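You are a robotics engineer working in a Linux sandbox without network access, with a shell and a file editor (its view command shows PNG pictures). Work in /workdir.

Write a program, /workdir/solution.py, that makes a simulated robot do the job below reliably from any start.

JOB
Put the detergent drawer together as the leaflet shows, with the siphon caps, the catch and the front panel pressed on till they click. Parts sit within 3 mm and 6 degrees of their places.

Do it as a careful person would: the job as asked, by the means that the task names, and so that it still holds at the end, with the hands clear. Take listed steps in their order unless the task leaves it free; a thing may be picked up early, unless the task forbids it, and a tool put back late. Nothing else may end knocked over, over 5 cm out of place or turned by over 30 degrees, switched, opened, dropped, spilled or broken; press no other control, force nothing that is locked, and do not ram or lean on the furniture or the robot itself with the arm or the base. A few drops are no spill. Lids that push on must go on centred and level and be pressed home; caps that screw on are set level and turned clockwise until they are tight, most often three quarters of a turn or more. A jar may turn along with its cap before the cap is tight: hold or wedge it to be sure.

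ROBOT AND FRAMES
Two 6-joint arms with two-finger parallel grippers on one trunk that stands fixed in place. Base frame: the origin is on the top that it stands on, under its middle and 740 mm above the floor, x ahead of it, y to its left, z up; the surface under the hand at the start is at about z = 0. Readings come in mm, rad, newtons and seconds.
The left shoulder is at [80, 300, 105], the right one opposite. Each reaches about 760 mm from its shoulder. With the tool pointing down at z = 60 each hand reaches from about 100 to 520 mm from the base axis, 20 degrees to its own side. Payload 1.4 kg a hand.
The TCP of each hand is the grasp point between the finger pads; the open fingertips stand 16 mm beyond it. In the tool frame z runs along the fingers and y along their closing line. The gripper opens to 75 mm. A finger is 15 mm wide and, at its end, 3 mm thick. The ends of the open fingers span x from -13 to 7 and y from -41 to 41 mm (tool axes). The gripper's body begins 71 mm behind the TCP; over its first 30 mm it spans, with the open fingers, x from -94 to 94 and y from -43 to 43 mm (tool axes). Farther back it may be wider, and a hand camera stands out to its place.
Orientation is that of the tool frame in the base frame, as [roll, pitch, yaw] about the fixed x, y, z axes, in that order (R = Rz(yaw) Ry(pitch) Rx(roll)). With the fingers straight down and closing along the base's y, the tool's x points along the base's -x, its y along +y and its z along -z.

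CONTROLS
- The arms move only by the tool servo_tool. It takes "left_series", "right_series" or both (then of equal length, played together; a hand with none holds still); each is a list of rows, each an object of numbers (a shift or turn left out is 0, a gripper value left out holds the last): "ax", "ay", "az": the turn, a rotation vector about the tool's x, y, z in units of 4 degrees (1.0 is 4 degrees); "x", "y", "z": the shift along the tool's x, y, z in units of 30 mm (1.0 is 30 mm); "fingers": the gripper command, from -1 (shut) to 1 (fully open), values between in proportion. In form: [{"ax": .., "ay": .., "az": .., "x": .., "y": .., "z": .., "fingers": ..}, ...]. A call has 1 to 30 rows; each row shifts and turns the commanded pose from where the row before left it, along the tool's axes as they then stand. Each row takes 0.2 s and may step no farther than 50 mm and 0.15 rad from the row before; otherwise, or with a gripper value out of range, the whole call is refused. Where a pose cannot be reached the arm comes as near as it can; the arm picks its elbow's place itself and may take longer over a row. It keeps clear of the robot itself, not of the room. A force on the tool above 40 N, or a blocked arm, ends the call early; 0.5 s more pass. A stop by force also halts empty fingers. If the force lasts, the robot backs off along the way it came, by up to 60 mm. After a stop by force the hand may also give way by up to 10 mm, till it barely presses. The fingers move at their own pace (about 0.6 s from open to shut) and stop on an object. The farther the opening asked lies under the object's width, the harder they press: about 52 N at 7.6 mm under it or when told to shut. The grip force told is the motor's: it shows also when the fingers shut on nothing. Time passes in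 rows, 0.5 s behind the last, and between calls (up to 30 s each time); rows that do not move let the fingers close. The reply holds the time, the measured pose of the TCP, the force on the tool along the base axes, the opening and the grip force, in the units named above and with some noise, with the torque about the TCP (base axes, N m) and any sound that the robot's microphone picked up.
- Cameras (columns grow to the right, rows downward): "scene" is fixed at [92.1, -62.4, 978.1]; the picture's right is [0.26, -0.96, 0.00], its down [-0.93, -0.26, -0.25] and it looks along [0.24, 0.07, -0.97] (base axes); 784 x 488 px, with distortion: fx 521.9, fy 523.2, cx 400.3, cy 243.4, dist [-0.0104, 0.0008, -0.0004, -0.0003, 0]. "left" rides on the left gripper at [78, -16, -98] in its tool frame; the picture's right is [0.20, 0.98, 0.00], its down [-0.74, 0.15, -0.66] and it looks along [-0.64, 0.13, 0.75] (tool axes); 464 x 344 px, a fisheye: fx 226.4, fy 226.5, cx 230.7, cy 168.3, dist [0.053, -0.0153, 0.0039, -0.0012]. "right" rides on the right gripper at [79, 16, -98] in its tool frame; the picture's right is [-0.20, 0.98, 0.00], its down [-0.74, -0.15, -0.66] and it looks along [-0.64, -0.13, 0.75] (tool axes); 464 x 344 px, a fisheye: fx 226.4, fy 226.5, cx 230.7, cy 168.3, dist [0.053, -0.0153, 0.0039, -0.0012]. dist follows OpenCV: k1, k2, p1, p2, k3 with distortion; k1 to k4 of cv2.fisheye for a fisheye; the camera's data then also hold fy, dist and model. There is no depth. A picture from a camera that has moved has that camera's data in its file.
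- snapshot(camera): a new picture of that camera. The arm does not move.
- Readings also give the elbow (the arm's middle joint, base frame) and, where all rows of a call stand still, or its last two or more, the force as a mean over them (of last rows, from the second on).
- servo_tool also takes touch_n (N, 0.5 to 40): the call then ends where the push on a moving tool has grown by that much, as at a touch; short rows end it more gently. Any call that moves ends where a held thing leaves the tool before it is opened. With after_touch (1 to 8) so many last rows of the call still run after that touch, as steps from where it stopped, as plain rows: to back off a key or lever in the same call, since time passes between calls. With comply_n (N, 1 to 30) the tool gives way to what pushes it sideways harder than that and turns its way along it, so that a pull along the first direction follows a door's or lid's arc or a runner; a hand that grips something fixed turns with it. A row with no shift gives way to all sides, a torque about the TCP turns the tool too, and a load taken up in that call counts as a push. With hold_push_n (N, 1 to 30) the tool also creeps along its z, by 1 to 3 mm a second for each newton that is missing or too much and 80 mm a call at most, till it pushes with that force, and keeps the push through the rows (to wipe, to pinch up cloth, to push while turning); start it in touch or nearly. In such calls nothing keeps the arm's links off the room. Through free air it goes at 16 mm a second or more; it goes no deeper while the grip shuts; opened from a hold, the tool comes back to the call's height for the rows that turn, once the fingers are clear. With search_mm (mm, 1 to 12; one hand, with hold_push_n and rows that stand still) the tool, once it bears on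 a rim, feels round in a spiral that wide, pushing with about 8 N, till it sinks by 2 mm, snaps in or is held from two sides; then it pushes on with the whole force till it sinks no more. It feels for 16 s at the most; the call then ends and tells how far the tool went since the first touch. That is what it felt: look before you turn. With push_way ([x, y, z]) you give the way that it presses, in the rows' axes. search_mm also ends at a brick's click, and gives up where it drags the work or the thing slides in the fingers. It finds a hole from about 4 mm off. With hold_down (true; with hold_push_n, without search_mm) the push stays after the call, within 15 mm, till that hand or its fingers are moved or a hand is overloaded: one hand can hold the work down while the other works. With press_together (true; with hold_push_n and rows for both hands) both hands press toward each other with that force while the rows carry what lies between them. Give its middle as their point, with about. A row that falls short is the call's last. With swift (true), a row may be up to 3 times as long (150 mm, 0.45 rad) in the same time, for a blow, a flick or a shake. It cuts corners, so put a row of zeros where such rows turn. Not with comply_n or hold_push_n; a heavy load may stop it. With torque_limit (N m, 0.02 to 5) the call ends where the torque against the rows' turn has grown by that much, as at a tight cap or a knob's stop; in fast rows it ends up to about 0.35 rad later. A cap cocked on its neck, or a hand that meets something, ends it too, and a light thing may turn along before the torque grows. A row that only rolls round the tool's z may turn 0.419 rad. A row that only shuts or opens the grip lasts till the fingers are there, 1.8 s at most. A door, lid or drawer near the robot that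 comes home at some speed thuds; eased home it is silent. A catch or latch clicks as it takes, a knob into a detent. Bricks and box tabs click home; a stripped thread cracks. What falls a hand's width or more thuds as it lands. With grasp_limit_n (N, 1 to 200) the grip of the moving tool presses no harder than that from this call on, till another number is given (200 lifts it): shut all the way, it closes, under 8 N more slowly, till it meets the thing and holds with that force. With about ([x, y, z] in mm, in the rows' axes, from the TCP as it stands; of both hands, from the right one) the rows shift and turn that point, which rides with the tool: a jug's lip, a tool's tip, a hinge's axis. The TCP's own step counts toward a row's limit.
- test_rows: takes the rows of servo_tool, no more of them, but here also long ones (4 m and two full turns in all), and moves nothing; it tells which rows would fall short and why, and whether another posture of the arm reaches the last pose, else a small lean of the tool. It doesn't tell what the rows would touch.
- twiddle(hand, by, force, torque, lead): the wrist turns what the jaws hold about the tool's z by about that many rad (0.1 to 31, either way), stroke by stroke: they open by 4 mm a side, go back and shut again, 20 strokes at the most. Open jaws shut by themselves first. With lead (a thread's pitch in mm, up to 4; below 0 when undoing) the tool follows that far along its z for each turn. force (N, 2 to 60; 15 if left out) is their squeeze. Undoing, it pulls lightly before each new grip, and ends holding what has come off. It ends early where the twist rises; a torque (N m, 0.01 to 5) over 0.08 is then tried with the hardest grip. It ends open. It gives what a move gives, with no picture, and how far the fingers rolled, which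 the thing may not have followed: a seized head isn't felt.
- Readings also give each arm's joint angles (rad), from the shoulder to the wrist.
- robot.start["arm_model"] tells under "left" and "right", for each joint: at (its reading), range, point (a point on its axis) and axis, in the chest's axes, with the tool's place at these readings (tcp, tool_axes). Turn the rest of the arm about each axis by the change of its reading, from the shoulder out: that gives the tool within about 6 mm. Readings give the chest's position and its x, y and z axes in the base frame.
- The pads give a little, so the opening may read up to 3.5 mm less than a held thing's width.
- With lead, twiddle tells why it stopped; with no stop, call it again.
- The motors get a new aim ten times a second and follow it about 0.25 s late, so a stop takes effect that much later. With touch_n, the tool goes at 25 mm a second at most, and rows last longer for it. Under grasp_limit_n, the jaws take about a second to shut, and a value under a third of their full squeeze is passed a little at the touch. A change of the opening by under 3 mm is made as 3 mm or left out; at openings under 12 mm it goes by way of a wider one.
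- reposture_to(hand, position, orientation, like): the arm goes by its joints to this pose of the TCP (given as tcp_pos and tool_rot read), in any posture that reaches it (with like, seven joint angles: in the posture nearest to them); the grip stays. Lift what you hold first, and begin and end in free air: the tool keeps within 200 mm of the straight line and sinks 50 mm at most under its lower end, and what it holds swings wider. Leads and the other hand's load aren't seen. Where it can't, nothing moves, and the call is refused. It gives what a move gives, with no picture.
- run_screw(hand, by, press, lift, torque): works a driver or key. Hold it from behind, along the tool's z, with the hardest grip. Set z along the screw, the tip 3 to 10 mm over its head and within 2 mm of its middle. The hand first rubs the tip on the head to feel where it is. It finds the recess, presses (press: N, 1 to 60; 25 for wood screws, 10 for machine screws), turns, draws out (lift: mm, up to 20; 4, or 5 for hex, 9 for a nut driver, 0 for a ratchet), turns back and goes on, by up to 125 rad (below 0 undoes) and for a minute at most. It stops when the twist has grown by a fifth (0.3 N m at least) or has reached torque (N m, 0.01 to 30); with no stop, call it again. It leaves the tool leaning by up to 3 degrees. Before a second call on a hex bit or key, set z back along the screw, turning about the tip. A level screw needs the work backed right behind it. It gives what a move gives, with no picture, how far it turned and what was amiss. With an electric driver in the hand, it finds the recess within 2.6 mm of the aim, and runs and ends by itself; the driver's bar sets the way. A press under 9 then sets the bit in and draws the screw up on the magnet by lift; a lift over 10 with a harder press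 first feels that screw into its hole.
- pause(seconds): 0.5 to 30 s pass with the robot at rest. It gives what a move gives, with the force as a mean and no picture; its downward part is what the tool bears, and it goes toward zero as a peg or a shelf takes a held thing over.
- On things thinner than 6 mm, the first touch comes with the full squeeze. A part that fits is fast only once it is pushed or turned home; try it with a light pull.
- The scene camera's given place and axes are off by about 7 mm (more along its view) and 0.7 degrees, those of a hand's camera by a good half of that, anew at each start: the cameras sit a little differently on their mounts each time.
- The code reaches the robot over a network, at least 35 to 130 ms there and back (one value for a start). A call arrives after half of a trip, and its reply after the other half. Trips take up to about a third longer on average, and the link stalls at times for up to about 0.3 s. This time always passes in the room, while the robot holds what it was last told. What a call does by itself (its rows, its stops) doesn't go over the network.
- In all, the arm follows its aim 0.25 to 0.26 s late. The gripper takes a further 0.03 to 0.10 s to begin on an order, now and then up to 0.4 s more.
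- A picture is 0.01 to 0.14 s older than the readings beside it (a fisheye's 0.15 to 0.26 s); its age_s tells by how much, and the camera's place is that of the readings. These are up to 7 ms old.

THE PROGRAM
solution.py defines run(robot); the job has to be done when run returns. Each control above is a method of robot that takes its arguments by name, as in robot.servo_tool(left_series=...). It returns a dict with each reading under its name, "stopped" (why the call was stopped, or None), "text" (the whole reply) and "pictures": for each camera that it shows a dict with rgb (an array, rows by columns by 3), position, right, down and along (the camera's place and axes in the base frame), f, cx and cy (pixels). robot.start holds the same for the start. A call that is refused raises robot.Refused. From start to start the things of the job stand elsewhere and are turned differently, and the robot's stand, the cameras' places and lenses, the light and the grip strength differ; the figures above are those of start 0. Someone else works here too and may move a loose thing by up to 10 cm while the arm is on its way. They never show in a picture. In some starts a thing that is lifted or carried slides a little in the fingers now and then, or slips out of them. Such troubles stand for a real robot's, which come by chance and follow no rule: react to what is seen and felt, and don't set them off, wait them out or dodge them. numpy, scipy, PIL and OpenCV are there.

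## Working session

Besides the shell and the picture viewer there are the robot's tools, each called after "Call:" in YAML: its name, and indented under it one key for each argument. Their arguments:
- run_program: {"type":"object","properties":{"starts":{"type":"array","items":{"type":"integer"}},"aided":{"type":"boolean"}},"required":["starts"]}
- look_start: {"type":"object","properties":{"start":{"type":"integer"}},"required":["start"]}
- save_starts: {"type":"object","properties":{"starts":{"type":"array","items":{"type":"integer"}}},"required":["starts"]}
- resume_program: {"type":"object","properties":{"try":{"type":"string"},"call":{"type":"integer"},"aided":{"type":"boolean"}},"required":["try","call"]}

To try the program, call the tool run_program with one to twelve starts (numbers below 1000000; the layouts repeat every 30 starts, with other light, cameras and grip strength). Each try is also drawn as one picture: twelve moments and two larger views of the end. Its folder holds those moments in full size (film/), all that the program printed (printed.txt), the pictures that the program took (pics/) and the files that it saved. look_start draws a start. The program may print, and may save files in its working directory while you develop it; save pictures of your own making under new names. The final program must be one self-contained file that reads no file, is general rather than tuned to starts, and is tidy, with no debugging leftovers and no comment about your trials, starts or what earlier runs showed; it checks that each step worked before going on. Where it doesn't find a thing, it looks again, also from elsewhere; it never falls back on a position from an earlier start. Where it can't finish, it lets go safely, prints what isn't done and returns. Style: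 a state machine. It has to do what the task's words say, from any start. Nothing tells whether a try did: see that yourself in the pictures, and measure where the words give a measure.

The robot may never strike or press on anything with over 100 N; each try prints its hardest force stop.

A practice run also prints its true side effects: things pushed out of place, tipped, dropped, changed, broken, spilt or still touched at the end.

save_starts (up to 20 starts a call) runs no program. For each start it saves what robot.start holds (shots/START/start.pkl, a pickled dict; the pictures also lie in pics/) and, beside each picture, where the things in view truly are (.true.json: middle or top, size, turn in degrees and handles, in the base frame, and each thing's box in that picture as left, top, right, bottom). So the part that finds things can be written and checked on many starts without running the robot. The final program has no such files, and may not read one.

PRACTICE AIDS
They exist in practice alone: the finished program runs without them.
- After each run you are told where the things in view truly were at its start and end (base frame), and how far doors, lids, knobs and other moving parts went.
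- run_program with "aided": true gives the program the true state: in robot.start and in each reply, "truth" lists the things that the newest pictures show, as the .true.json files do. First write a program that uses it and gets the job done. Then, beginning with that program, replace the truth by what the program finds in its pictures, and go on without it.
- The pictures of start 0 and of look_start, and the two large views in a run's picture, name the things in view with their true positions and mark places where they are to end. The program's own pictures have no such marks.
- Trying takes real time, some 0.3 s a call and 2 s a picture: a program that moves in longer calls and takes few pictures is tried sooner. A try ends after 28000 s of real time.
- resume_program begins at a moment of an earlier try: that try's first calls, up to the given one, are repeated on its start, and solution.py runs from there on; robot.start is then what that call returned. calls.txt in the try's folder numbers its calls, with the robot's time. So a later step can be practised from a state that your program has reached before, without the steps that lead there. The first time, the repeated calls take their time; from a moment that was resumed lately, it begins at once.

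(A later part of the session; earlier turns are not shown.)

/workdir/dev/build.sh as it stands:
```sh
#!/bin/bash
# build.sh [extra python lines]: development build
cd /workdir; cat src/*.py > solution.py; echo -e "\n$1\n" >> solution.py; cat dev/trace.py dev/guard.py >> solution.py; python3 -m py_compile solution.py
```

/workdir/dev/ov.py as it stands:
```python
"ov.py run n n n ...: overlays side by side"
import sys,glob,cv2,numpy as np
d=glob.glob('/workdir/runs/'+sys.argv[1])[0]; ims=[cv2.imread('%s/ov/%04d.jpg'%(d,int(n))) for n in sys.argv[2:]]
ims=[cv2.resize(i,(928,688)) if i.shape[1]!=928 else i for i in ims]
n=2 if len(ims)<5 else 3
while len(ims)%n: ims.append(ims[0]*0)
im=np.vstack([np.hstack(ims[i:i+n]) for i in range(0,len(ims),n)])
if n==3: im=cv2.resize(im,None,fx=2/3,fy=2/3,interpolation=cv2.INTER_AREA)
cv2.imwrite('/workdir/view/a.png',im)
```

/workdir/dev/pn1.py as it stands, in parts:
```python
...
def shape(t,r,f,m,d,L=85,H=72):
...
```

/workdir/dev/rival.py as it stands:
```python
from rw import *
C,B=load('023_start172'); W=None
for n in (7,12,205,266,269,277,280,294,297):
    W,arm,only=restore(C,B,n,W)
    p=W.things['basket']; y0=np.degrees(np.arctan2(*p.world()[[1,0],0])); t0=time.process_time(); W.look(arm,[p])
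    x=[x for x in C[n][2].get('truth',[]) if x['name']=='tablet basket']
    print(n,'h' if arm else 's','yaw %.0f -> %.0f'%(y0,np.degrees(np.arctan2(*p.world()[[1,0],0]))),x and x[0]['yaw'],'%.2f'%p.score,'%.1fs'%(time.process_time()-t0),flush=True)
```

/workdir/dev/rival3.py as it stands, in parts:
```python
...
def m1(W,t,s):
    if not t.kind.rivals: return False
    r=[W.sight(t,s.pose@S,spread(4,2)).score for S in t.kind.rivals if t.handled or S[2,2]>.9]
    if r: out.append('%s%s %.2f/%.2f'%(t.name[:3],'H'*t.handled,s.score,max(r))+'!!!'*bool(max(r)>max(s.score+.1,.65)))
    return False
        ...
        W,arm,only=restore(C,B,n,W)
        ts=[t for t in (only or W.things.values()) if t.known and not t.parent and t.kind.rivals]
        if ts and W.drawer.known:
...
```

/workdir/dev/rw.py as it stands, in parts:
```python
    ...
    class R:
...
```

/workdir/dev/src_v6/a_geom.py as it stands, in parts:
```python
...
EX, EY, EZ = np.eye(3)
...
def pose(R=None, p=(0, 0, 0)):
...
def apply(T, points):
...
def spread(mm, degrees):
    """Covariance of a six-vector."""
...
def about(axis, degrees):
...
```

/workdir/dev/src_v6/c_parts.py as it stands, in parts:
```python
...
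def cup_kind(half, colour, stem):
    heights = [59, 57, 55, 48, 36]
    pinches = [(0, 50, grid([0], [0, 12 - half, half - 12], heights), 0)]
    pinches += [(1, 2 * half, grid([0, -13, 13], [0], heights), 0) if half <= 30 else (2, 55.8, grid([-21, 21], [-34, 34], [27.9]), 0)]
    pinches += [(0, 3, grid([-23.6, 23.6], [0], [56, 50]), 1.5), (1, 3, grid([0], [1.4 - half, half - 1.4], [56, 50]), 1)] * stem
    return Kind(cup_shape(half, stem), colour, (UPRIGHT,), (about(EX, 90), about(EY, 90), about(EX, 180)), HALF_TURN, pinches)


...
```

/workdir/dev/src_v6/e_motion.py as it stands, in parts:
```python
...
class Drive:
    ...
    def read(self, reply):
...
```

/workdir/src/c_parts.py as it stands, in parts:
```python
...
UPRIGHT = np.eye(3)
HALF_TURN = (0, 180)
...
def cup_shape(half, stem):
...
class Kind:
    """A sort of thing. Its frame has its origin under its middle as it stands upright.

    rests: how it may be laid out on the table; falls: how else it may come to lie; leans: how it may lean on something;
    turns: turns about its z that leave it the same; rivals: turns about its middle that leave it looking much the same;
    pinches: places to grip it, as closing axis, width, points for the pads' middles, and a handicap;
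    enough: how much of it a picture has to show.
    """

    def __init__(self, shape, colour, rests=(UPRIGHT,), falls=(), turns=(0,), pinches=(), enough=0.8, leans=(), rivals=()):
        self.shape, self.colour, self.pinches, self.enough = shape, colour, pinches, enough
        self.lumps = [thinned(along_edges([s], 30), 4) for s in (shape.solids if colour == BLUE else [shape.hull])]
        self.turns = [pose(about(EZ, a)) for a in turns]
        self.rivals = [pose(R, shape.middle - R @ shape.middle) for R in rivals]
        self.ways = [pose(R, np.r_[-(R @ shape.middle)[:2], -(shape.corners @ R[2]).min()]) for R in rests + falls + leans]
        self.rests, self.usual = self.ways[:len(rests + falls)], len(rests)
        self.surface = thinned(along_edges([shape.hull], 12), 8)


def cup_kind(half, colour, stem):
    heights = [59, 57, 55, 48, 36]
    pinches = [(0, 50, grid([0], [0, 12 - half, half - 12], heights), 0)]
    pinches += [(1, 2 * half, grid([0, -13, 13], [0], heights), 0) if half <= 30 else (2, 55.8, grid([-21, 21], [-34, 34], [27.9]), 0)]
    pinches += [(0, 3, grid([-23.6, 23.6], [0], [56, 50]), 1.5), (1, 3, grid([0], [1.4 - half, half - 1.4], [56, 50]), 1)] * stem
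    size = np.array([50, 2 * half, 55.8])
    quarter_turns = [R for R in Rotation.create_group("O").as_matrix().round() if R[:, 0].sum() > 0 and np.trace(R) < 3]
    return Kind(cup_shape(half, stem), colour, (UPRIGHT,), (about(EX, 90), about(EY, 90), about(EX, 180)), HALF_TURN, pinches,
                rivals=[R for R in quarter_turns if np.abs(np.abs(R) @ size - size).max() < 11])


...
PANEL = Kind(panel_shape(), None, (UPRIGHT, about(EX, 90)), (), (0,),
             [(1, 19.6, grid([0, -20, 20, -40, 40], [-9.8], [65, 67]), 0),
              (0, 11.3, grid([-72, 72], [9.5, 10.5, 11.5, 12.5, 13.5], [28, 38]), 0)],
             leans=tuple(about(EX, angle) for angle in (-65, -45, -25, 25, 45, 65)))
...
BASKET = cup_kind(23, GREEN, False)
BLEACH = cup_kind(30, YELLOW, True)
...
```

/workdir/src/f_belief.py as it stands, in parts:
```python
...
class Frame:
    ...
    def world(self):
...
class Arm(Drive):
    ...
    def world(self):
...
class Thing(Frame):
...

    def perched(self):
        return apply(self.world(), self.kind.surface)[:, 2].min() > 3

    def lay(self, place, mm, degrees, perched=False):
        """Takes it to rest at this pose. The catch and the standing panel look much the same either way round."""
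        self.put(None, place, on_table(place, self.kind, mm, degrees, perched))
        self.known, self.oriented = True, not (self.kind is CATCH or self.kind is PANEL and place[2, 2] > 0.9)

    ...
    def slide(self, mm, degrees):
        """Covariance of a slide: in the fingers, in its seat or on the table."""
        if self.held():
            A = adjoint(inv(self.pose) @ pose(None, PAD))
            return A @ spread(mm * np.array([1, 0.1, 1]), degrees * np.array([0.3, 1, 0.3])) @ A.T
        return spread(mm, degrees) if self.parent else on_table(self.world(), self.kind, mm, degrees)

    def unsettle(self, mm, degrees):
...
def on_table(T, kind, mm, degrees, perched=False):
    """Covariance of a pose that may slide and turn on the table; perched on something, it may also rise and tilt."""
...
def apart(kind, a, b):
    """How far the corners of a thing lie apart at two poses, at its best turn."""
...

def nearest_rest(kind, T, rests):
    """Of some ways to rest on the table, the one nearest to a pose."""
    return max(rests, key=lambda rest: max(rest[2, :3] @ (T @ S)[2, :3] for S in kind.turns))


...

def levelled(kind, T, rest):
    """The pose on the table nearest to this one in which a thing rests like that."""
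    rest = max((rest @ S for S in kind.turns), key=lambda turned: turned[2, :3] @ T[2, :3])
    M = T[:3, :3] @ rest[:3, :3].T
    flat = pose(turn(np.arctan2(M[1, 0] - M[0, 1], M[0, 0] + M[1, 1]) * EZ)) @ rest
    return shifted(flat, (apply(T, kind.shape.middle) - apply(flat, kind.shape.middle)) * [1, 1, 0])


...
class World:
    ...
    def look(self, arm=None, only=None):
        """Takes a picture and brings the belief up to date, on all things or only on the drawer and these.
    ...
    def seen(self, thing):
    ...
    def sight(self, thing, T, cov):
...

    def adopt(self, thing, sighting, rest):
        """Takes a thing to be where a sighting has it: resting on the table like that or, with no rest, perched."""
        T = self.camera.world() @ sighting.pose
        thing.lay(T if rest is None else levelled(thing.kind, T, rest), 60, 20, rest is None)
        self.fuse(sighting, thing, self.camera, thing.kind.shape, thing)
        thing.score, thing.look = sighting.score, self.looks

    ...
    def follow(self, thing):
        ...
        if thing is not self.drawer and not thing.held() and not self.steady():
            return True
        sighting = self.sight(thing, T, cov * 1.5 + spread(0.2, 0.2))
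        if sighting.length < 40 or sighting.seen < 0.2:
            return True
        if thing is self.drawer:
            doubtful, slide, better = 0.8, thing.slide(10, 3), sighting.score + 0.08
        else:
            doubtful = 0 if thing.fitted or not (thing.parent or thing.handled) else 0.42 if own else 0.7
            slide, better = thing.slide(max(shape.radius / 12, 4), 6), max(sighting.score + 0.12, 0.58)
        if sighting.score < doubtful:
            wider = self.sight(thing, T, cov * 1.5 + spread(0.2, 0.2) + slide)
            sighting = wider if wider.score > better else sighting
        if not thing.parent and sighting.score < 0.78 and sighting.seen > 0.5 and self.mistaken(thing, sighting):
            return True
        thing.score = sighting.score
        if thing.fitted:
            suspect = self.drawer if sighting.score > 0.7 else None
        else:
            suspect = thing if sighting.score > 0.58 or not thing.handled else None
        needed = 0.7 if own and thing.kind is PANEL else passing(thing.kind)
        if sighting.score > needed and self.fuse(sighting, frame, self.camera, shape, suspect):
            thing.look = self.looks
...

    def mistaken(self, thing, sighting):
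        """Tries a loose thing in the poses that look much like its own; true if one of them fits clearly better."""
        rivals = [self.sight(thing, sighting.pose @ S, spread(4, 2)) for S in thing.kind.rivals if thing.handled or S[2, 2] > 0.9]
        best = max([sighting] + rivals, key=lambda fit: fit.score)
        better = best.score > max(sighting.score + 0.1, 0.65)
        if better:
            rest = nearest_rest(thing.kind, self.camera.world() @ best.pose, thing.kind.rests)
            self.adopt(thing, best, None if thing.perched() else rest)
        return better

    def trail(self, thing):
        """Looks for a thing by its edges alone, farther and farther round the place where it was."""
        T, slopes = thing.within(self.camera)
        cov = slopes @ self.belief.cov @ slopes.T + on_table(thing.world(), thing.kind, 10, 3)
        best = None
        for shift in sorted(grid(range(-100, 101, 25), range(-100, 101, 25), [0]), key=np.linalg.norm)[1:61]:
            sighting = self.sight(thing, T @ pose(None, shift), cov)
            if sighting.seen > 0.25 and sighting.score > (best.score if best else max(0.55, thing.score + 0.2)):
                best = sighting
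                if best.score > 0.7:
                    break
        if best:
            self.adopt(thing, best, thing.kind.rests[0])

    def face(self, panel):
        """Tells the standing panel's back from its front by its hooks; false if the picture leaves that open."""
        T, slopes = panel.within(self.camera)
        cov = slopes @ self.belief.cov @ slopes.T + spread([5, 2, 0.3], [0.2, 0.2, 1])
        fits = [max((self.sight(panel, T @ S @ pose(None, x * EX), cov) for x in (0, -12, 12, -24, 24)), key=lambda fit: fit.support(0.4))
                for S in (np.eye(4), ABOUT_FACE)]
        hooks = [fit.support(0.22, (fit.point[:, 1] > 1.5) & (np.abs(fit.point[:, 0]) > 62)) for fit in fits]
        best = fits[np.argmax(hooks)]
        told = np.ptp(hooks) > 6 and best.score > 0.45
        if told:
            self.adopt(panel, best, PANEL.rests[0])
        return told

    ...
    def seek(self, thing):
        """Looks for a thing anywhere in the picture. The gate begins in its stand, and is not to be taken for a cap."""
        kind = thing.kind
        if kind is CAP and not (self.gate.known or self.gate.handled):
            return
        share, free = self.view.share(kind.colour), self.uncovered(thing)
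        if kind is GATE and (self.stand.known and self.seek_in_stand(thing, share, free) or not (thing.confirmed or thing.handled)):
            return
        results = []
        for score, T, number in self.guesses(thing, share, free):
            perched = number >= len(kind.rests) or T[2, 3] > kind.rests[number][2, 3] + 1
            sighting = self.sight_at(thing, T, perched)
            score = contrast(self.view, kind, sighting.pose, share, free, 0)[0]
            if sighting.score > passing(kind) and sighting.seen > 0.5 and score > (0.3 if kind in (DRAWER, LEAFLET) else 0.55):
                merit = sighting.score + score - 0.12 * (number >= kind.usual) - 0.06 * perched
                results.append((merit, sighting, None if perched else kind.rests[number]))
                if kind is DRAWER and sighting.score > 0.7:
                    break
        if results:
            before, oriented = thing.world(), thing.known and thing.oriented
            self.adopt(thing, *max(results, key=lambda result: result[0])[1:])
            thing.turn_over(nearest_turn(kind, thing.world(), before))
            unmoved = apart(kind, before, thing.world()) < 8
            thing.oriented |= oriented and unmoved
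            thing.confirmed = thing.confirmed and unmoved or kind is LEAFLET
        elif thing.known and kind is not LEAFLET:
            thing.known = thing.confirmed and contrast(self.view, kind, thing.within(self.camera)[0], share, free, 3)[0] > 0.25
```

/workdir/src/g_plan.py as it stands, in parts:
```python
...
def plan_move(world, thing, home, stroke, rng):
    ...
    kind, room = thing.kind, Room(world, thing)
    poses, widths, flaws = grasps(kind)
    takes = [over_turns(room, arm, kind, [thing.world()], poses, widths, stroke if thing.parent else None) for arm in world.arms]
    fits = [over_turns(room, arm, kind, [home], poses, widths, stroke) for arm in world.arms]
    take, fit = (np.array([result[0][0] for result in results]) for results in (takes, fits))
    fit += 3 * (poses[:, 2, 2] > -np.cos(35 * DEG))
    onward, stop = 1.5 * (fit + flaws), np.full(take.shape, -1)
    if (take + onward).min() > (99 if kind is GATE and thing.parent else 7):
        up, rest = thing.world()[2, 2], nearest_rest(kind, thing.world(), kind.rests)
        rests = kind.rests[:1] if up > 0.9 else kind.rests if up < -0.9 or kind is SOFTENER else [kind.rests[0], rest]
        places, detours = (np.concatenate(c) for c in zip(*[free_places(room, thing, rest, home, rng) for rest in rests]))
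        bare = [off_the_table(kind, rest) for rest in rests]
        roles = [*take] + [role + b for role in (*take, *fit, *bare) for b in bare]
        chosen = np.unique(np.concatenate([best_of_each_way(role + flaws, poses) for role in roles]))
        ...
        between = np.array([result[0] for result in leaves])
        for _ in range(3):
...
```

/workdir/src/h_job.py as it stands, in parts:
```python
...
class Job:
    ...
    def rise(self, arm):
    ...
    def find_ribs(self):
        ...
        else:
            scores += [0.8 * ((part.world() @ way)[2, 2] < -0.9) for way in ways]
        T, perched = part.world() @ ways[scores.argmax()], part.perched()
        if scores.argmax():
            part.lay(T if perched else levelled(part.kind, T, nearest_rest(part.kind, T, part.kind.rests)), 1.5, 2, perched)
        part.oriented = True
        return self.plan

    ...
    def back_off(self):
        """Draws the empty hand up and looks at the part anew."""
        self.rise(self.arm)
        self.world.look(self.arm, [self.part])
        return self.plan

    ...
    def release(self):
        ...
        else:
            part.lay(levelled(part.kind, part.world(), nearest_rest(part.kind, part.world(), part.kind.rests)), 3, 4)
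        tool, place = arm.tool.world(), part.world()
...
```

```bash
cd /workdir; awk '/DROP basket/{p=1} /accept basket/{p=0} p' runs/023_start177/trace.txt | grep -E "truth|plan bask|grip|  look" | sed -E 's/.*(basket\([^)]*\)).*/   \1/; s/look (left|right|scene).*(basket:[^ ]*).*/\1 \2/' | cut -c1-110 | paste -sd' ' | cut -c1-3500; echo; awk '/DROP bleach/{p=1} /accept bleach/{p=0} p' runs/023_start179/trace.txt | grep -E "truth|plan blea|grip|  look" | sed -E 's/.*(bleach\([^)]*\)).*/   \1/; s/look (left|right|scene).*(bleach:[^ ]*).*/\1 \2/' | cut -c1-110 | paste -sd' ' | cut -c1-2500
```

```text
[381 718s]   scene basket:0.81/100%    basket(-8 28 -0 t90/90 y140/-43) [383 726s]   left basket:0.76/90%    basket(-8 28 -0 t90/90 y140/-43) [383 726s] plan basket cpu 84 [383 726s] plan basket left w 50 pad [ 0.  0. 36.] -45 -45 [640. 377.  23.] [227. 227.  23.] [385 734s]   left basket:0.86/69%    basket(-9 29 -0 t90/90 y140/-43) [388 738s]   left basket:0.74/100%    basket(-9 28 -0 t90/90 y140/-43) [390 740s]   left basket:0.73/98%    basket(-9 28 -0 t90/90 y140/-43) [392 743s]   left basket:0.90/100%    basket(-9 28 -0 t90/90 y140/-43) [395 748s]   left basket:0.75/98%    basket(-9 28 -0 t90/90 y140/-43) [397 750s]   left basket:0.92/100%    basket(-9 28 -0 t90/90 y140/-43) [401 756s]   left basket:0.77/100%    basket(-10 28 -0 t90/90 y140/-43) [403 758s]   left basket:0.75/99%    basket(-10 28 -0 t89/90 y140/-43) [405 761s]   left basket:0.75/99%    basket(-10 28 -0 t89/90 y140/-43) [407 763s]   left basket:0.93/100%    basket(-10 28 -0 t89/90 y140/-43) [408 764s] grip basket cpu 87 [411 770s]   left basket:0.93/100%    basket(-9 29 0 t86/87 y141/-43) [414 777s]   left basket:0.84/100%    basket(0 5 0 t91/93 y-15/162) [417 782s]   left basket:0.76/100%    basket(-1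 4 1 t90/91 y-15/161) [422 793s]   left basket:0.91/74%    basket(0 5 -0 t90/90 y-15/162) [422 793s] plan basket cpu 91 [422 793s] plan basket right w 50 pad [ 0.  0. 36.] -45 +45 [219. 198.  23.] [220. 240.   0.] [425 808s]   right basket:0.73/92%    basket(1 6 0 t90/90 y165/162) [428 812s]   right basket:0.71/95%    basket(1 6 0 t90/90 y165/162) [430 815s]   right basket:0.70/100%    basket(1 6 0 t90/90 y165/162) [430 815s] grip basket cpu 93 [433 820s]   right basket:0.67/90%    basket(2 5 2 t92/91 y164/161) [435 826s]   right basket:0.91/90%    basket(5 9 5 t2/2 y44/42) [438 830s]   right basket:0.88/90%    basket(1 9 4 t1/1 y45/42) [443 838s]   right basket:0.93/100%    basket(2 9 -0 t0/0 y46/44) [443 838s] plan basket cpu 94 [443 838s] plan basket left w 46 pad [ 0.  0. 55.] +0 +0 [217. 244.  28.] final [447 850s]   left basket:0.91/96%    basket(-1 7 -0 t0/0 y47/44) [450 854s]   left basket:0.90/100%    basket(-1 6 -0 t0/0 y47/44) [452 857s]   left basket:0.90/100%    basket(-1 6 -0 t0/0 y47/44) [454 858s]   left basket:0.86/100%    basket(-1 5 -0 t0/0 y47/44) [454 858s] grip basket cpu 95 [457 864s]   left basket:0.81/89%    basket(-1 6 1 t1/0 y47/44) [459 870s]   left basket:0.67/89%    basket(10 9 0 t2/2 y-86/-89) [462 877s]   right basket:0.56/76%    basket(10 11 0 t1/1 y-87/-90) [464 880s]   left basket:0.75/89%    basket(9 10 0 t0/0 y-86/-89) [465 880s]   right basket:0.57/73%    basket(9 10 0 t0/0 y-87/-89) [467 883s]   left basket:0.73/89%    basket(9 10 -0 t0/0 y-87/-89) [468 883s]   right basket:0.51/63%    basket(9 10 -0 t0/0 y-87/-89) [472 890s]   left basket:0.72/65%    basket(9 9 -0 t0/0 y-86/-89) [475 894s]   left basket:0.85/77%    basket(9 9 0 t1/0 y-86/-89) [476 894s]   right basket:0.66/48%    basket(8 10 0 t0/0 y-86/-89)

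[280 582s]   scene bleach:0.93/100%    bleach(8 2 -0 t90/90 y91/95) [282 590s]   left bleach:0.91/84%    bleach(9 2 0 t90/90 y-77/95) [282 590s] plan bleach cup cpu 72 [282 590s] plan bleach cup left w 60 pad [ 0.  0. 48.] +0 +0 [222. 192.  25.] [280. 220.  25.] [284 596s]   left bleach:0.92/87%    bleach(9 2 -0 t90/90 y103/95) [287 600s]   left bleach:0.92/94%    bleach(9 2 -0 t90/90 y104/95) [289 603s]   left bleach:0.92/96%    bleach(9 2 -0 t90/90 y105/95) [291 606s]   left bleach:0.88/100%    bleach(9 2 -0 t90/90 y100/95) [291 606s] grip bleach cup cpu 75 [294 611s]   left bleach:0.86/92%    bleach(9 2 1 t89/89 y-39/-46) [296 615s]   left bleach:0.73/92%    bleach(9 1 -0 t90/90 y-48/-68) [299 620s]   left bleach:0.75/92%    bleach(8 1 -1 t90/90 y145/167) [304 628s]   left bleach:0.84/87%    bleach(8 2 -0 t90/90 y58/45) [304 628s] plan bleach cup cpu 76 [304 628s] plan bleach cup right w 60 pad [ 0.  0. 55.] -45 +45 [260. 201.  25.] [ 300. -160.    0.] [308 644s]   right bleach:0.67/100%    bleach(8 2 -0 t90/90 y-77/45) [311 649s]   right bleach:0.67/97%    bleach(8 3 -0 t90/90 y-61/45) [313 652s]   right bleach:0.68/98%    bleach(8 2 -0 t90/90 y-52/45) [315 655s]   right bleach:0.65/85%    bleach(8 3 -0 t90/90 y-53/45) [315 655s] grip bleach cup cpu 79 [318 660s]   right bleach:0.60/72%    bleach(9 2 1 t91/90 y-117/150) [321 668s]   right bleach:0.83/72%    bleach(11 0 0 t0/0 y-75/105) [324 673s]   right bleach:0.81/72%    bleach(10 1 -0 t1/1 y-75/105) [329 681s]   right bleach:0.92/85%    bleach(10 0 -0 t0/0 y-75/105) [329 681s] plan bleach cup cpu 80 [329 681s] plan bleach cup right w 50 pad [ 0.  0. 57.] -15 -15 [ 298. -160.   28.] final [331 686s]   right bleach:0.92/100%    bleach(10 1 -0 t0/0 y105/105) [334 691s]   right bleach:0.92/99%    bleach(10 1 -0 t0/0 y105/105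) [336 694s]   right bleach:0.90/100%    bleach(10 1 -0 t0/0 y105/105) [338 696s]   right bleach:0.85/100%    bleach(10 1 -0 t0/0 y105/105) [338 696s] grip bleach cup cpu 81 [341 701s]   right bleach:0.73/92%    bleach(10 1 0 t0/0 y105/105) [343 705s]   right bleach:0.70/92%    bleach(11 2 -0 t0/0 y92/92) [346 713s]   left bleach:0.78/66%    bleach(10 3 1 t1/1 y92/92) [348 715s]   right bleach:0.71/92%    bleach(10 2 -0 t1/1 y91/91) [349 715s]   left bleach:0.68/72%    bleach(10 2 -0 t1/1 y91/91) [351 718s]   right bleach:0.71/92%    bleach(10 1 -1 t0/0 y92/92) [352 718s]   left bleach:0.67/69%    bleach(10 1 -1 t0/0 y92/92) [356 726s]   right bleach:0.71/72%    bleach(10 2 -0 t0/0 y
```

```bash
cd /workdir; python3 - <<'E'
def sub(f,a,b,n=1):
    s=open(f).read(); assert s.count(a)>=1,(f,a); assert n!=1 or s.count(a)==1,(f,a,s.count(a)); open(f,'w').write(s.replace(a,b))
f='src/f_belief.py'; c='src/c_parts.py'
s=open(f).read(); i=s.index('    def mistaken('); j=s.index('    def trail(')
s=s[:i]+'''    def mistaken(self, thing, sighting):
        """Tries a nearly square thing a quarter turn from a sighting; true if it fits clearly better like that."""
        turned = self.sight(thing, sighting.pose @ pose(about(EZ, 90)), spread(4, 2))
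        better = turned.score > max(sighting.score + 0.1, 0.65)
        if better:
            rest = nearest_rest(thing.kind, self.camera.world() @ turned.pose, thing.kind.rests)
            self.adopt(thing, turned, None if thing.perched() else rest)
        return better

'''+s[j:]
open(f,'w').write(s)
sub(f,'''        if not thing.parent and sighting.score < 0.78 and sighting.seen > 0.5 and self.mistaken(thing, sighting):
''','''        squarish = thing.kind in (BASKET, BLEACH) and not thing.parent
        if squarish and sighting.score < 0.78 and sighting.seen > 0.5 and self.mistaken(thing, sighting):
''')
sub(c,'''    size = np.array([50, 2 * half, 55.8])
    quarter_turns = [R for R in Rotation.create_group("O").as_matrix().round() if R[:, 0].sum() > 0 and np.trace(R) < 3]
    return Kind(cup_shape(half, stem), colour, (UPRIGHT,), (about(EX, 90), about(EY, 90), about(EX, 180)), HALF_TURN, pinches,
                rivals=[R for R in quarter_turns if np.abs(np.abs(R) @ size - size).max() < 11])
''','''    return Kind(cup_shape(half, stem), colour, (UPRIGHT,), (about(EX, 90), about(EY, 90), about(EX, 180)), HALF_TURN, pinches)
''')
sub(c,'''        self.rivals = [pose(R, shape.middle - R @ shape.middle) for R in rivals]
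''','')
sub(c,', leans=(), rivals=()):',', leans=()):')
sub(c,'''; rivals: turns about its middle that leave it looking much the same;''',';')
E
cd dev; python3 rival.py; sed -i 's/if not t.kind.rivals: return False/pass/; s/for S in t.kind.rivals if t.handled or S\[2,2\]>.9\]/for S in [pose(about(EZ,90))]]/; s/ and t.kind.rivals\]/ and t.kind in (BASKET,BLEACH)]/' rival3.py; python3 rival3.py 023_start177 023_start179
```

```text
7 h yaw -69 -> 21 -161.0 0.79 0.3s
12 s yaw -67 -> 20 -161.0 0.83 0.4s
205 s yaw -68 -> 20 -161.0 0.80 0.4s
266 h yaw 112 -> -159 -161.0 0.90 0.2s
269 h yaw 111 -> -159 -161.0 0.88 0.2s
277 h yaw 111 -> -159 -161.0 0.86 0.2s
280 h yaw -69 -> 21 -161.0 0.90 0.3s
294 h yaw 112 -> -158 -160.0 0.93 0.2s
297 h yaw 112 -> -158 -160.0 0.92 0.2s
023_start177 ble 0.73/0.47 bas 0.76/0.61 ble 0.67/0.60 bas 0.65/0.62 basH 0.76/0.58 basH 0.74/0.60 basH 0.73/0.60 basH 0.75/0.61 basH 0.77/0.62 basH 0.75/0.60 basH 0.75/0.60 basH 0.73/0.73 basH 0.71/0.60 basH 0.70/0.54
023_start179 ble 0.70/0.46 bas 0.75/0.65 bas 0.77/0.43 bas 0.75/0.54 bas 0.74/0.54 bleH 0.67/0.42 bleH 0.67/0.44 bleH 0.68/0.42 bleH 0.65/0.34
```

```bash
cd /workdir; cp -r src dev/src_v7; dev/build.sh "LIMIT=5400\nOVERLAYS=True"; cd dev; python3 smoke.py 0 2>&1 | tail -3; (python3 fake.py 'range(0,15)' > /tmp/a.txt 2>&1 & python3 fake.py 'range(15,30)' > /tmp/b.txt 2>&1; wait); cut -c1-200 /tmp/a.txt /tmp/b.txt
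```

```text
[194 0s] finish second cap cpu 22
[196 0s] plans/taps panel:3/3 catch:1/0 gate:1/0 basket:1/0 bleach:1/0 softener:1/0 first:1/0 second:2/0
0 rows 2052 calls 196 pics 114 sim 528 cpu 21
1 rows 2413 calls 229 pics 128 sim 620 cpu 30
2 rows 2558 calls 242 pics 137 sim 657 cpu 30
3 rows 2300 calls 219 pics 121 sim 591 cpu 24 noway:catch
4 rows 2444 calls 232 pics 130 sim 628 cpu 21
5 rows 1856 calls 179 pics 107 sim 479 cpu 12
6 rows 1984 calls 185 pics 107 sim 508 cpu 15
7 rows 2284 calls 217 pics 123 sim 587 cpu 16
8 rows 2075 calls 197 pics 107 sim 533 cpu 13
9 rows 1928 calls 184 pics 107 sim 496 cpu 10
10 rows 2121 calls 201 pics 116 sim 545 cpu 17
11 rows 1954 calls 182 pics 107 sim 500 cpu 11
12 rows 2417 calls 228 pics 130 sim 620 cpu 20
13 rows 2529 calls 242 pics 137 sim 651 cpu 23 noway:basket
14 rows 2137 calls 203 pics 116 sim 549 cpu 15
15 rows 2366 calls 222 pics 123 sim 606 cpu 28
16 rows 2449 calls 232 pics 130 sim 629 cpu 28
17 rows 1803 calls 171 pics 96 sim 463 cpu 15 nohelper:softener cup nohelper:second cap
18 rows 2020 calls 187 pics 107 sim 516 cpu 13
19 rows 2038 calls 187 pics 107 sim 520 cpu 17
20 rows 1976 calls 187 pics 107 sim 507 cpu 13
21 rows 2238 calls 214 pics 122 sim 576 cpu 23
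22 rows 2204 calls 204 pics 116 sim 563 cpu 16
23 rows 1816 calls 171 pics 100 sim 466 cpu 12
24 rows 1980 calls 186 pics 107 sim 508 cpu 14
25 rows 1963 calls 186 pics 108 sim 504 cpu 12
26 rows 2447 calls 232 pics 128 sim 629 cpu 23
27 rows 2233 calls 214 pics 122 sim 575 cpu 20
28 rows 2058 calls 199 pics 114 sim 531 cpu 15
29 rows 1994 calls 185 pics 107 sim 510 cpu 11
```

```bash
cd /workdir; ls runs/023_start176/jobs | sort -n | sed -n 8,30p | tr '\n' ' '; sed -n 76,84p runs/023_start176/calls.txt; dev/build.sh "LIMIT=3000\nOVERLAYS=True\n_ALL=STEPS\nRESUME=('023_start176',79,'search')\ndef resumed(J):\n    J.steps=J.steps[:1]\n    return J.search"
```

```text
23_carry.pkl 27_set_down.pkl 31_release.pkl 35_plan.pkl 35_reach.pkl 38_straddle.pkl 48_grip.pkl 50_carry.pkl 54_set_down.pkl 58_release.pkl 63_find_hooks.pkl 63_plan.pkl 65_plan.pkl 65_reach.pkl 67_straddle.pkl 76_grip.pkl 78_lose.pkl 78_recover.pkl 78_start_over.pkl 79_search.pkl 101_plan.pkl 101_search.pkl 126_plan.pkl 76 147.5 s snapshot
77 149.3 s servo_tool
78 152.1 s servo_tool
79 153.7 s servo_tool
80 157.7 s servo_tool
81 157.8 s snapshot
82 165.4 s servo_tool
83 165.4 s snapshot
84 169.4 s servo_tool
```

Call:
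resume_program:
  try: "023_start176"
  call: 79
  aided: true

```text
start 176: the program ran to its end; ended at 485 s after 215 calls; force stops 0; side effects: none; picture: runs/024_start176/film.png
truly, at the start (base frame, mm): detergent drawer middle [247.0, 81.0, 23.0], turned -89.0 degrees; softener cup middle [254.0, -50.0, 28.0], turned 120.0 degrees; bleach cup middle [243.0, 465.0, 28.0], turned -148.0 degrees; tablet basket middle [482.0, 272.0, 28.0], turned 149.0 degrees; liquid gate middle [348.0, -210.0, 37.0], turned -90.0 degrees; siphon cap middle [255.0, -168.0, 14.0], turned -37.0 degrees; siphon cap middle [482.0, -18.0, 14.0], turned 69.0 degrees; release catch middle [352.0, -74.0, 14.0], turned -103.0 degrees; drawer front panel middle [335.0, 287.0, 15.0], turned 32.0 degrees; detergent drawer leaflet middle [642.0, 179.0, 133.0], turned -93.0 degrees
truly, at the end (base frame, mm): detergent drawer middle [247.0, 80.0, 23.0], turned -89.0 degrees; softener cup middle [254.0, -50.0, 28.0], turned 120.0 degrees; bleach cup middle [243.0, 465.0, 28.0], turned -148.0 degrees; tablet basket middle [482.0, 272.0, 28.0], turned 149.0 degrees; siphon cap middle [482.0, -18.0, 14.0], turned 69.0 degrees; release catch middle [352.0, -74.0, 14.0], turned -103.0 degrees; drawer front panel middle [285.0, 177.0, 36.0], turned 1.0 degrees
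[79 0s] search panel cpu 0
[292 479s] give_up panel cpu 46
[292 479s] finish panel cpu 46
not done: panel
[293 485s] plans/taps
```

```bash
cd /workdir; grep -E "plan |reach|straddle|grip|back_off|look|truth|sink|off " runs/024_start176/trace.txt | cut -c1-200 | head -70
```

```text
[81 158s]   look scene drawer:0.84/100% softener:0.95/92% bleach:0.86/100% first:0.75/100% basket:0.85/100% catch:0.93/100% leaflet:0.98/95% panel:0.76/100%  | unknown:
[81 158s]     vs truth drawer(18 -4 -0 t0/0 y-90/-89)  panel(22 -4 -3 t44/45 y-1/1) softener(12 -5 -0 t0/0 y-62/120) bleach(31 -5 -0 t0/0 y30/-148) basket(25 -13 -0 t0/0 y-33/149) catch(12 -9 -0 t0/0 
[83 173s]   look left drawer:0.75/33% panel:0.58/93% basket:0.77/37% bleach:0.88/100% first:0.69/99% leaflet:0.97/24%  | unknown:
[83 173s]     vs truth drawer(18 -5 -0 t0/0 y-91/-89)  panel(21 -3 7 t39/45 y-1/1) bleach(31 -3 -0 t0/0 y30/-148) basket(25 -12 -0 t0/0 y-33/149) first(14 -13 -0 t86/86 y-22/69)
[83 173s] plan panel cpu 12
[83 173s] plan panel left w 11 pad [72. 12. 28.] -6 -45 [306. 174.  43.] [416. 364.   0.]
[83 173s] reach panel cpu 14
[85 182s]   look left drawer:0.88/58% panel:0.71/94%  | unknown:
[85 182s]     vs truth drawer(18 -5 -0 t0/0 y-91/-89) panel(21 4 7 t38/45 y-1/1)
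[85 182s] straddle panel cpu 14
[88 186s]   look left drawer:0.90/50% panel:0.75/94%  | unknown:
[88 186s]     vs truth drawer(18 -5 -0 t0/0 y-91/-89) panel(21 4 8 t37/45 y-1/1)
[88 186s]   off 2.74 [ 0.55 -1.98 44.56] [ 1.08  0.48 -0.42] sd [0.71 0.49 0.65 0.3  0.44 0.33] lead [-2. -7. -8.  3. -2. -1.] inhand 
[90 188s]   look left drawer:0.90/51% panel:0.76/93%  | unknown:
[90 188s]     vs truth drawer(18 -5 -0 t0/0 y-91/-89) panel(20 4 8 t37/45 y-1/1)
[90 188s]   off 1.14 [ 0.22 -0.81 44.42] [ 0.52  0.   -0.16] sd [0.63 0.43 0.6  0.27 0.4  0.31] lead [-2. -7. -9.  4. -3. -1.] inhand 
[91 191s]   sink to 0.3 got 1.4
[92 191s]   look left drawer:0.84/36%  | unknown:
[92 191s]     vs truth drawer(18 -5 -0 t0/0 y-91/-89)
[92 191s]   off 2.12 [-1.7   1.12  0.86] [-0.04  0.28  0.29] sd [0.8  0.51 0.77 0.28 0.41 0.34] lead [-2. -7. -9.  4. -3. -1.] inhand 
[92 191s] grip panel cpu 15
[94 193s] back_off panel cpu 15
[96 196s]   look left drawer:0.90/52% panel:0.79/95%  | unknown:
[96 196s]     vs truth drawer(18 -5 -0 t0/0 y-91/-89) panel(20 5 8 t37/45 y-1/1)
[96 196s] plan panel cpu 15
[96 196s] plan panel left w 11 pad [-72.  12.  28.] -8 -45 [305. 182.  44.] [376. 364.   0.]
[96 196s] reach panel cpu 16
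[98 200s]   look left drawer:0.88/44% panel:0.72/91% leaflet:0.92/40%  | unknown:
[98 200s]     vs truth drawer(18 -5 -0 t0/0 y-91/-89)  panel(20 5 8 t37/45 y-1/1)
[98 200s] straddle panel cpu 16
[101 204s]   look left drawer:0.92/32% panel:0.72/83%  | unknown:
[101 204s]     vs truth drawer(18 -5 -0 t0/0 y-91/-89) panel(20 5 8 t37/45 y-1/1)
[101 204s]   off 1.17 [ 0.68  0.53 44.95] [0.7  0.78 0.  ] sd [0.6  0.43 0.53 0.24 0.35 0.31] lead [  1. -12.  -5.   0.  -1.   1.] inhand 
[102 207s]   sink to 0.3 got 0.2
[103 207s]   look left drawer:0.85/23%  | unknown:
[103 207s]     vs truth drawer(18 -5 -0 t0/0 y-91/-89)
[103 207s]   off 1.84 [-1.56  0.83  0.45] [0.25 0.15 0.24] sd [0.64 0.5  0.6  0.25 0.36 0.34] lead [  1. -12.  -5.   0.  -1.   1.] inhand 
[103 207s] grip panel cpu 17
[105 209s] back_off panel cpu 17
[107 212s]   look left drawer:0.91/37% panel:0.72/88%  | unknown:
[107 212s]     vs truth drawer(18 -5 -0 t0/0 y-91/-89) panel(19 6 8 t36/45 y-0/1)
[107 212s] plan panel cpu 17
[107 212s] plan panel left w 11 pad [72. 12. 28.] -9 -45 [304. 183.  44.] [416. 364.   0.]
[107 212s] reach panel cpu 18
[109 216s]   look left drawer:0.88/57% panel:0.75/91%  | unknown:
[109 216s]     vs truth drawer(18 -5 -0 t0/0 y-91/-89) panel(20 6 8 t36/45 y-0/1)
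[109 216s] straddle panel cpu 18
[112 220s]   look left drawer:0.90/50% panel:0.76/93%  | unknown:
[112 220s]     vs truth drawer(18 -5 -0 t0/0 y-91/-89) panel(20 6 8 t36/45 y-0/1)
[112 220s]   off 0.91 [ 0.23  0.84 44.88] [0.17 0.14 0.17] sd [0.62 0.42 0.58 0.24 0.32 0.32] lead [  3.  -3. -13.   5.   0.   4.] inhand 
[113 222s]   sink to 0.3 got 0.5
[114 222s]   look left drawer:0.84/36%  | unknown:
[114 222s]     vs truth drawer(18 -5 -0 t0/0 y-91/-89)
[114 222s]   off 1.30 [-1.24 -0.15 -0.24] [0.21 0.33 0.12] sd [0.81 0.52 0.7  0.25 0.33 0.34] lead [  3.  -3. -13.   5.   0.   4.] inhand 
[114 222s] grip panel cpu 18
[116 225s] back_off panel cpu 18
[118 227s]   look left drawer:0.90/53% panel:0.78/95%  | unknown:
[118 227s]     vs truth drawer(18 -5 -0 t0/0 y-91/-89) panel(20 5 8 t36/45 y-1/1)
[118 227s] plan panel cpu 19
[118 227s] plan panel left w 11 pad [-72.  12.  28.] -9 -45 [305. 182.  44.] [376. 364.   0.]
[118 227s] reach panel cpu 20
[120 232s]   look left drawer:0.87/45% panel:0.75/94% leaflet:0.92/42%  | unknown:
[120 232s]     vs truth drawer(18 -5 -1 t0/0 y-91/-89)  panel(20 5 8 t36/45 y-0/1)
[120 232s] straddle panel cpu 20
[123 236s]   look left drawer:0.92/33% panel:0.72/84%  | unknown:
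[123 236s]     vs truth drawer(18 -5 -1 t0/0 y-91/-89) panel(20 5 8 t36/45 y-0/1)
[123 236s]   off 0.98 [ 0.56 -0.07 46.17] [ 0.89  0.53 -0.22] sd [0.57 0.42 0.51 0.23 0.31 0.31] lead [ -4. -12.  -5.  -0.  -6.  -3.] inhand 
[124 239s]   sink to 0.3 got 0.6
[125 239s]   look left drawer:0.87/23%  | unknown:
[125 239s]     vs truth drawer(18 -5 -1 t0/0 y-91/-89)
```

```bash
cd /workdir; python3 - <<'E'
def sub(f,a,b,n=1):
    s=open(f).read(); assert s.count(a)>=1,(f,a); assert n!=1 or s.count(a)==1,(f,a,s.count(a)); open(f,'w').write(s.replace(a,b))
f='src/f_belief.py'; h='src/h_job.py'
sub(f,'''    def perched(self):
        return apply(self.world(), self.kind.surface)[:, 2].min() > 3
''','''    def perched(self):
        """Whether it lies on or leans against something."""
        return apart(self.kind, self.world(), levelled(self.kind, self.world())) > 4
''')
sub(f,'''        return spread(mm, degrees) if self.parent else on_table(self.world(), self.kind, mm, degrees)
''','''        return spread(mm, degrees) if self.parent else on_table(self.world(), self.kind, mm, degrees, self.perched())
''')
sub(f,'''def nearest_rest(kind, T, rests):
    """Of some ways to rest on the table, the one nearest to a pose."""
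    return max(rests, key=''','''def nearest_rest(kind, T):
    """Of a thing's ways to rest on the table, the one nearest to a pose."""
    return max(kind.rests, key=''')
sub(f,'''def levelled(kind, T, rest):
    """The pose on the table nearest to this one in which a thing rests like that."""
    rest = max((rest @ S for S in kind.turns), key=lambda turned: turned[2, :3] @ T[2, :3])
''','''def levelled(kind, T):
    """The pose nearest to this one in which a thing rests on the table."""
    rest = max((rest @ S for rest in kind.rests for S in kind.turns), key=lambda turned: turned[2, :3] @ T[2, :3])
''')
sub(f,'''    def adopt(self, thing, sighting, rest):
        """Takes a thing to be where a sighting has it: resting on the table like that or, with no rest, perched."""
        T = self.camera.world() @ sighting.pose
        thing.lay(T if rest is None else levelled(thing.kind, T, rest), 60, 20, rest is None)
''','''    def adopt(self, thing, sighting, perched=False):
        """Takes a thing to be where a sighting has it."""
        thing.lay(self.camera.world() @ sighting.pose, 60, 20, perched)
''')
sub(f,'''        """Takes it to rest at this pose. The catch and the standing panel look much the same either way round."""
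''','''        """Takes it to rest about at this pose. The catch and the standing panel look much the same either way round."""
        place = place if perched else levelled(self.kind, place)
''')
sub(f,'''            rest = nearest_rest(thing.kind, self.camera.world() @ turned.pose, thing.kind.rests)
            self.adopt(thing, turned, None if thing.perched() else rest)
''','''            self.adopt(thing, turned, thing.perched())
''')
sub(f,'self.adopt(thing, best, thing.kind.rests[0])','self.adopt(thing, best)')
sub(f,'self.adopt(panel, best, PANEL.rests[0])','self.adopt(panel, best)')
sub(f,'results.append((merit, sighting, None if perched else kind.rests[number]))','results.append((merit, sighting, perched))')
sub(f,'''            doubtful = 0 if thing.fitted or not (thing.parent or thing.handled) else 0.42 if own else 0.7
''','''            doubtful = 0 if thing.fitted or not (thing.parent or thing.handled) else 0.42 if own else 0.7 if thing.parent else 0.8
''')
sub(h,'''        T, perched = part.world() @ ways[scores.argmax()], part.perched()
        if scores.argmax():
            part.lay(T if perched else levelled(part.kind, T, nearest_rest(part.kind, T, part.kind.rests)), 1.5, 2, perched)
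''','''        if scores.argmax():
            part.lay(part.world() @ ways[scores.argmax()], 1.5, 2, part.perched())
''')
sub(h,'part.lay(levelled(part.kind, part.world(), nearest_rest(part.kind, part.world(), part.kind.rests)), 3, 4)','part.lay(part.world(), 3, 4)')
sub(h,'''        """Draws the empty hand up and looks at the part anew."""
        self.rise(self.arm)
        self.world.look(self.arm, [self.part])
''','''        """Draws the empty hand up and looks at the part anew; unless that fits well, without regard to where it was."""
        world, part = self.world, self.part
        self.rise(self.arm)
        world.look(self.arm, [part])
        if world.seen(part) and part.score < 0.85 and not part.parent:
            world.seek(part)
''')
g='src/g_plan.py'
sub(g,'nearest_rest(kind, thing.world(), kind.rests)','nearest_rest(kind, thing.world())',2)
E
grep -n "nearest_rest\|levelled\|\.lay(" src/*.py | cut -c1-170
```

```text
src/f_belief.py:150:        return apart(self.kind, self.world(), levelled(self.kind, self.world())) > 4
src/f_belief.py:154:        place = place if perched else levelled(self.kind, place)
src/f_belief.py:207:def nearest_rest(kind, T):
src/f_belief.py:217:def levelled(kind, T):
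src/f_belief.py:344:        thing.lay(self.camera.world() @ sighting.pose, 60, 20, perched)
src/g_plan.py:194:        up, rest = thing.world()[2, 2], nearest_rest(kind, thing.world())
src/g_plan.py:218:    rests = [kind.rests[0], nearest_rest(kind, thing.world())]
src/h_job.py:290:                part.lay(shifted(part.world(), SWEEP * unit(way)), 8, 15, part.perched())
src/h_job.py:319:            part.lay(part.world() @ ways[scores.argmax()], 1.5, 2, part.perched())
src/h_job.py:532:            part.lay(part.world(), 3, 4)
```

```bash
cd /workdir; python3 - <<'E'
def sub(f,a,b,n=1):
    s=open(f).read(); assert s.count(a)>=1,(f,a); assert n!=1 or s.count(a)==1,(f,a,s.count(a)); open(f,'w').write(s.replace(a,b))
f='src/f_belief.py'
sub(f,'self.kind is PANEL and place[2, 2] > 0.9)','self.kind is PANEL and place[2, 2] > 0.97)')
E
dev/build.sh "LIMIT=3000\nOVERLAYS=True\n_ALL=STEPS\nRESUME=('023_start176',79,'search')\ndef resumed(J):\n    J.steps=J.steps[:1]\n    return J.search"; grep -n "0.9" src/h_job.py | head
```

```text
303:            lying, along = abs(T[2, 0]) > 0.9, T[:3, 1] if abs(T[2, 1]) < 0.7 else T[:3, 2]
304:            arm = self.view(world.arms, apply(T, part.kind.surface), (150, 240), lambda rays: (rays @ rays_used.T > 0.985).sum(1)
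317:            scores += [0.8 * ((part.world() @ way)[2, 2] < -0.9) for way in ways]
330:                            lambda rays: (rays @ rays_used.T > 0.9).sum(1) + 3 * np.abs(np.abs(rays @ T[:3, 1]) - 0.5) + np.abs(rays @ T[:3, 0]))
332:            if not part.known or part.world()[2, 2] < 0.9:
461:        if not self.come_down(goal, self.step.entry + HOVER, [self.part, self.host], 0.9, self.helper):
```

Call:
resume_program:
  try: "023_start176"
  call: 79
  aided: true

```text
start 176: the program ran to its end; ended at 259 s after 40 calls; force stops 0; side effects: none; picture: runs/025_start176/film.png
truly, at the start (base frame, mm): detergent drawer middle [247.0, 81.0, 23.0], turned -89.0 degrees; softener cup middle [254.0, -50.0, 28.0], turned 120.0 degrees; bleach cup middle [243.0, 465.0, 28.0], turned -148.0 degrees; tablet basket middle [482.0, 272.0, 28.0], turned 149.0 degrees; liquid gate middle [348.0, -210.0, 37.0], turned -90.0 degrees; siphon cap middle [255.0, -168.0, 14.0], turned -37.0 degrees; siphon cap middle [482.0, -18.0, 14.0], turned 69.0 degrees; release catch middle [352.0, -74.0, 14.0], turned -103.0 degrees; drawer front panel middle [335.0, 287.0, 15.0], turned 32.0 degrees; detergent drawer leaflet middle [642.0, 179.0, 133.0], turned -93.0 degrees
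truly, at the end (base frame, mm): detergent drawer middle [247.0, 80.0, 23.0], turned -89.0 degrees; softener cup middle [254.0, -50.0, 28.0], turned 120.0 degrees; bleach cup middle [243.0, 465.0, 28.0], turned -148.0 degrees; tablet basket middle [482.0, 272.0, 28.0], turned 149.0 degrees; liquid gate middle [348.0, -210.0, 37.0], turned -90.0 degrees; siphon cap middle [255.0, -168.0, 14.0], turned -37.0 degrees; siphon cap middle [482.0, -18.0, 14.0], turned 69.0 degrees; release catch middle [352.0, -74.0, 14.0], turned -103.0 degrees; drawer front panel middle [285.0, 177.0, 36.0], turned 1.0 degrees
[79 0s] search panel cpu 0
[83 174s] sweep panel cpu 14
[83 174s] inspect panel cpu 14
[85 180s] inspect panel cpu 16
[87 185s] sweep panel cpu 17
[87 185s] inspect panel cpu 17
[89 189s] inspect panel cpu 19
[91 194s] sweep panel cpu 20
[91 194s] inspect panel cpu 21
[93 200s] inspect panel cpu 22
[95 205s] sweep panel cpu 23
[95 205s] inspect panel cpu 23
[97 209s] inspect panel cpu 25
[99 214s] sweep panel cpu 26
[99 214s] inspect panel cpu 26
[101 218s] inspect panel cpu 28
[103 224s] sweep panel cpu 29
[103 224s] inspect panel cpu 29
[105 228s] inspect panel cpu 31
[107 233s] sweep panel cpu 32
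[107 233s] inspect panel cpu 32
[109 237s] inspect panel cpu 33
[111 241s] sweep panel cpu 35
[111 241s] inspect panel cpu 35
[113 246s] inspect panel cpu 36
[115 250s] sweep panel cpu 38
[115 250s] inspect panel cpu 38
[117 254s] give_up panel cpu 38
[117 254s] finish panel cpu 38
not done: panel
[118 259s] plans/taps
```

```bash
cd /workdir; grep -E "truth|look" runs/025_start176/trace.txt | sed -E 's/.*(panel[(:][^)%]*[)%]).*/\1/' | paste -sd' ' | cut -c1-900; python3 dev/ov.py 025_start176 83 85 87 89
```

```text
panel:0.89/77% panel(22 -10 -11 t44/45 y179/1) panel:0.83/95% panel(21 -12 -7 t44/45 y179/1) panel:0.94/84% panel(21 -12 -7 t43/45 y179/1) panel:0.96/73% panel(20 -12 -7 t44/45 y179/1) panel:0.93/71% panel(20 -12 -7 t44/45 y179/1) panel:0.96/68% panel(20 -12 -6 t44/45 y179/1) panel:0.91/100% panel(20 -13 -7 t44/45 y179/1) panel:0.60/92% panel(20 -13 -7 t44/45 y179/1) panel:0.96/85% panel(20 -13 -7 t44/45 y179/1) panel:0.94/64% panel(20 -13 -7 t44/45 y179/1) panel:0.85/82% panel(20 -13 -7 t44/45 y179/1) panel:0.95/73% panel(20 -13 -7 t44/45 y179/1) panel:0.96/91% panel(20 -13 -7 t44/45 y179/1) panel:0.95/92% panel(20 -13 -7 t44/45 y179/1) panel:0.95/100% panel(20 -13 -7 t44/45 y179/1) panel:0.95/100% panel(20 -13 -7 t44/45 y179/1) panel:0.62/99% panel(20 -13 -7 t44/45 y179/1) panel:0.66/93% panel(20 -14 -7 t44/45 y179/1) panel:0.95/88% panel(20 -14 -7 t44/45 y179/1) panel:0.89/79% panel(2
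```

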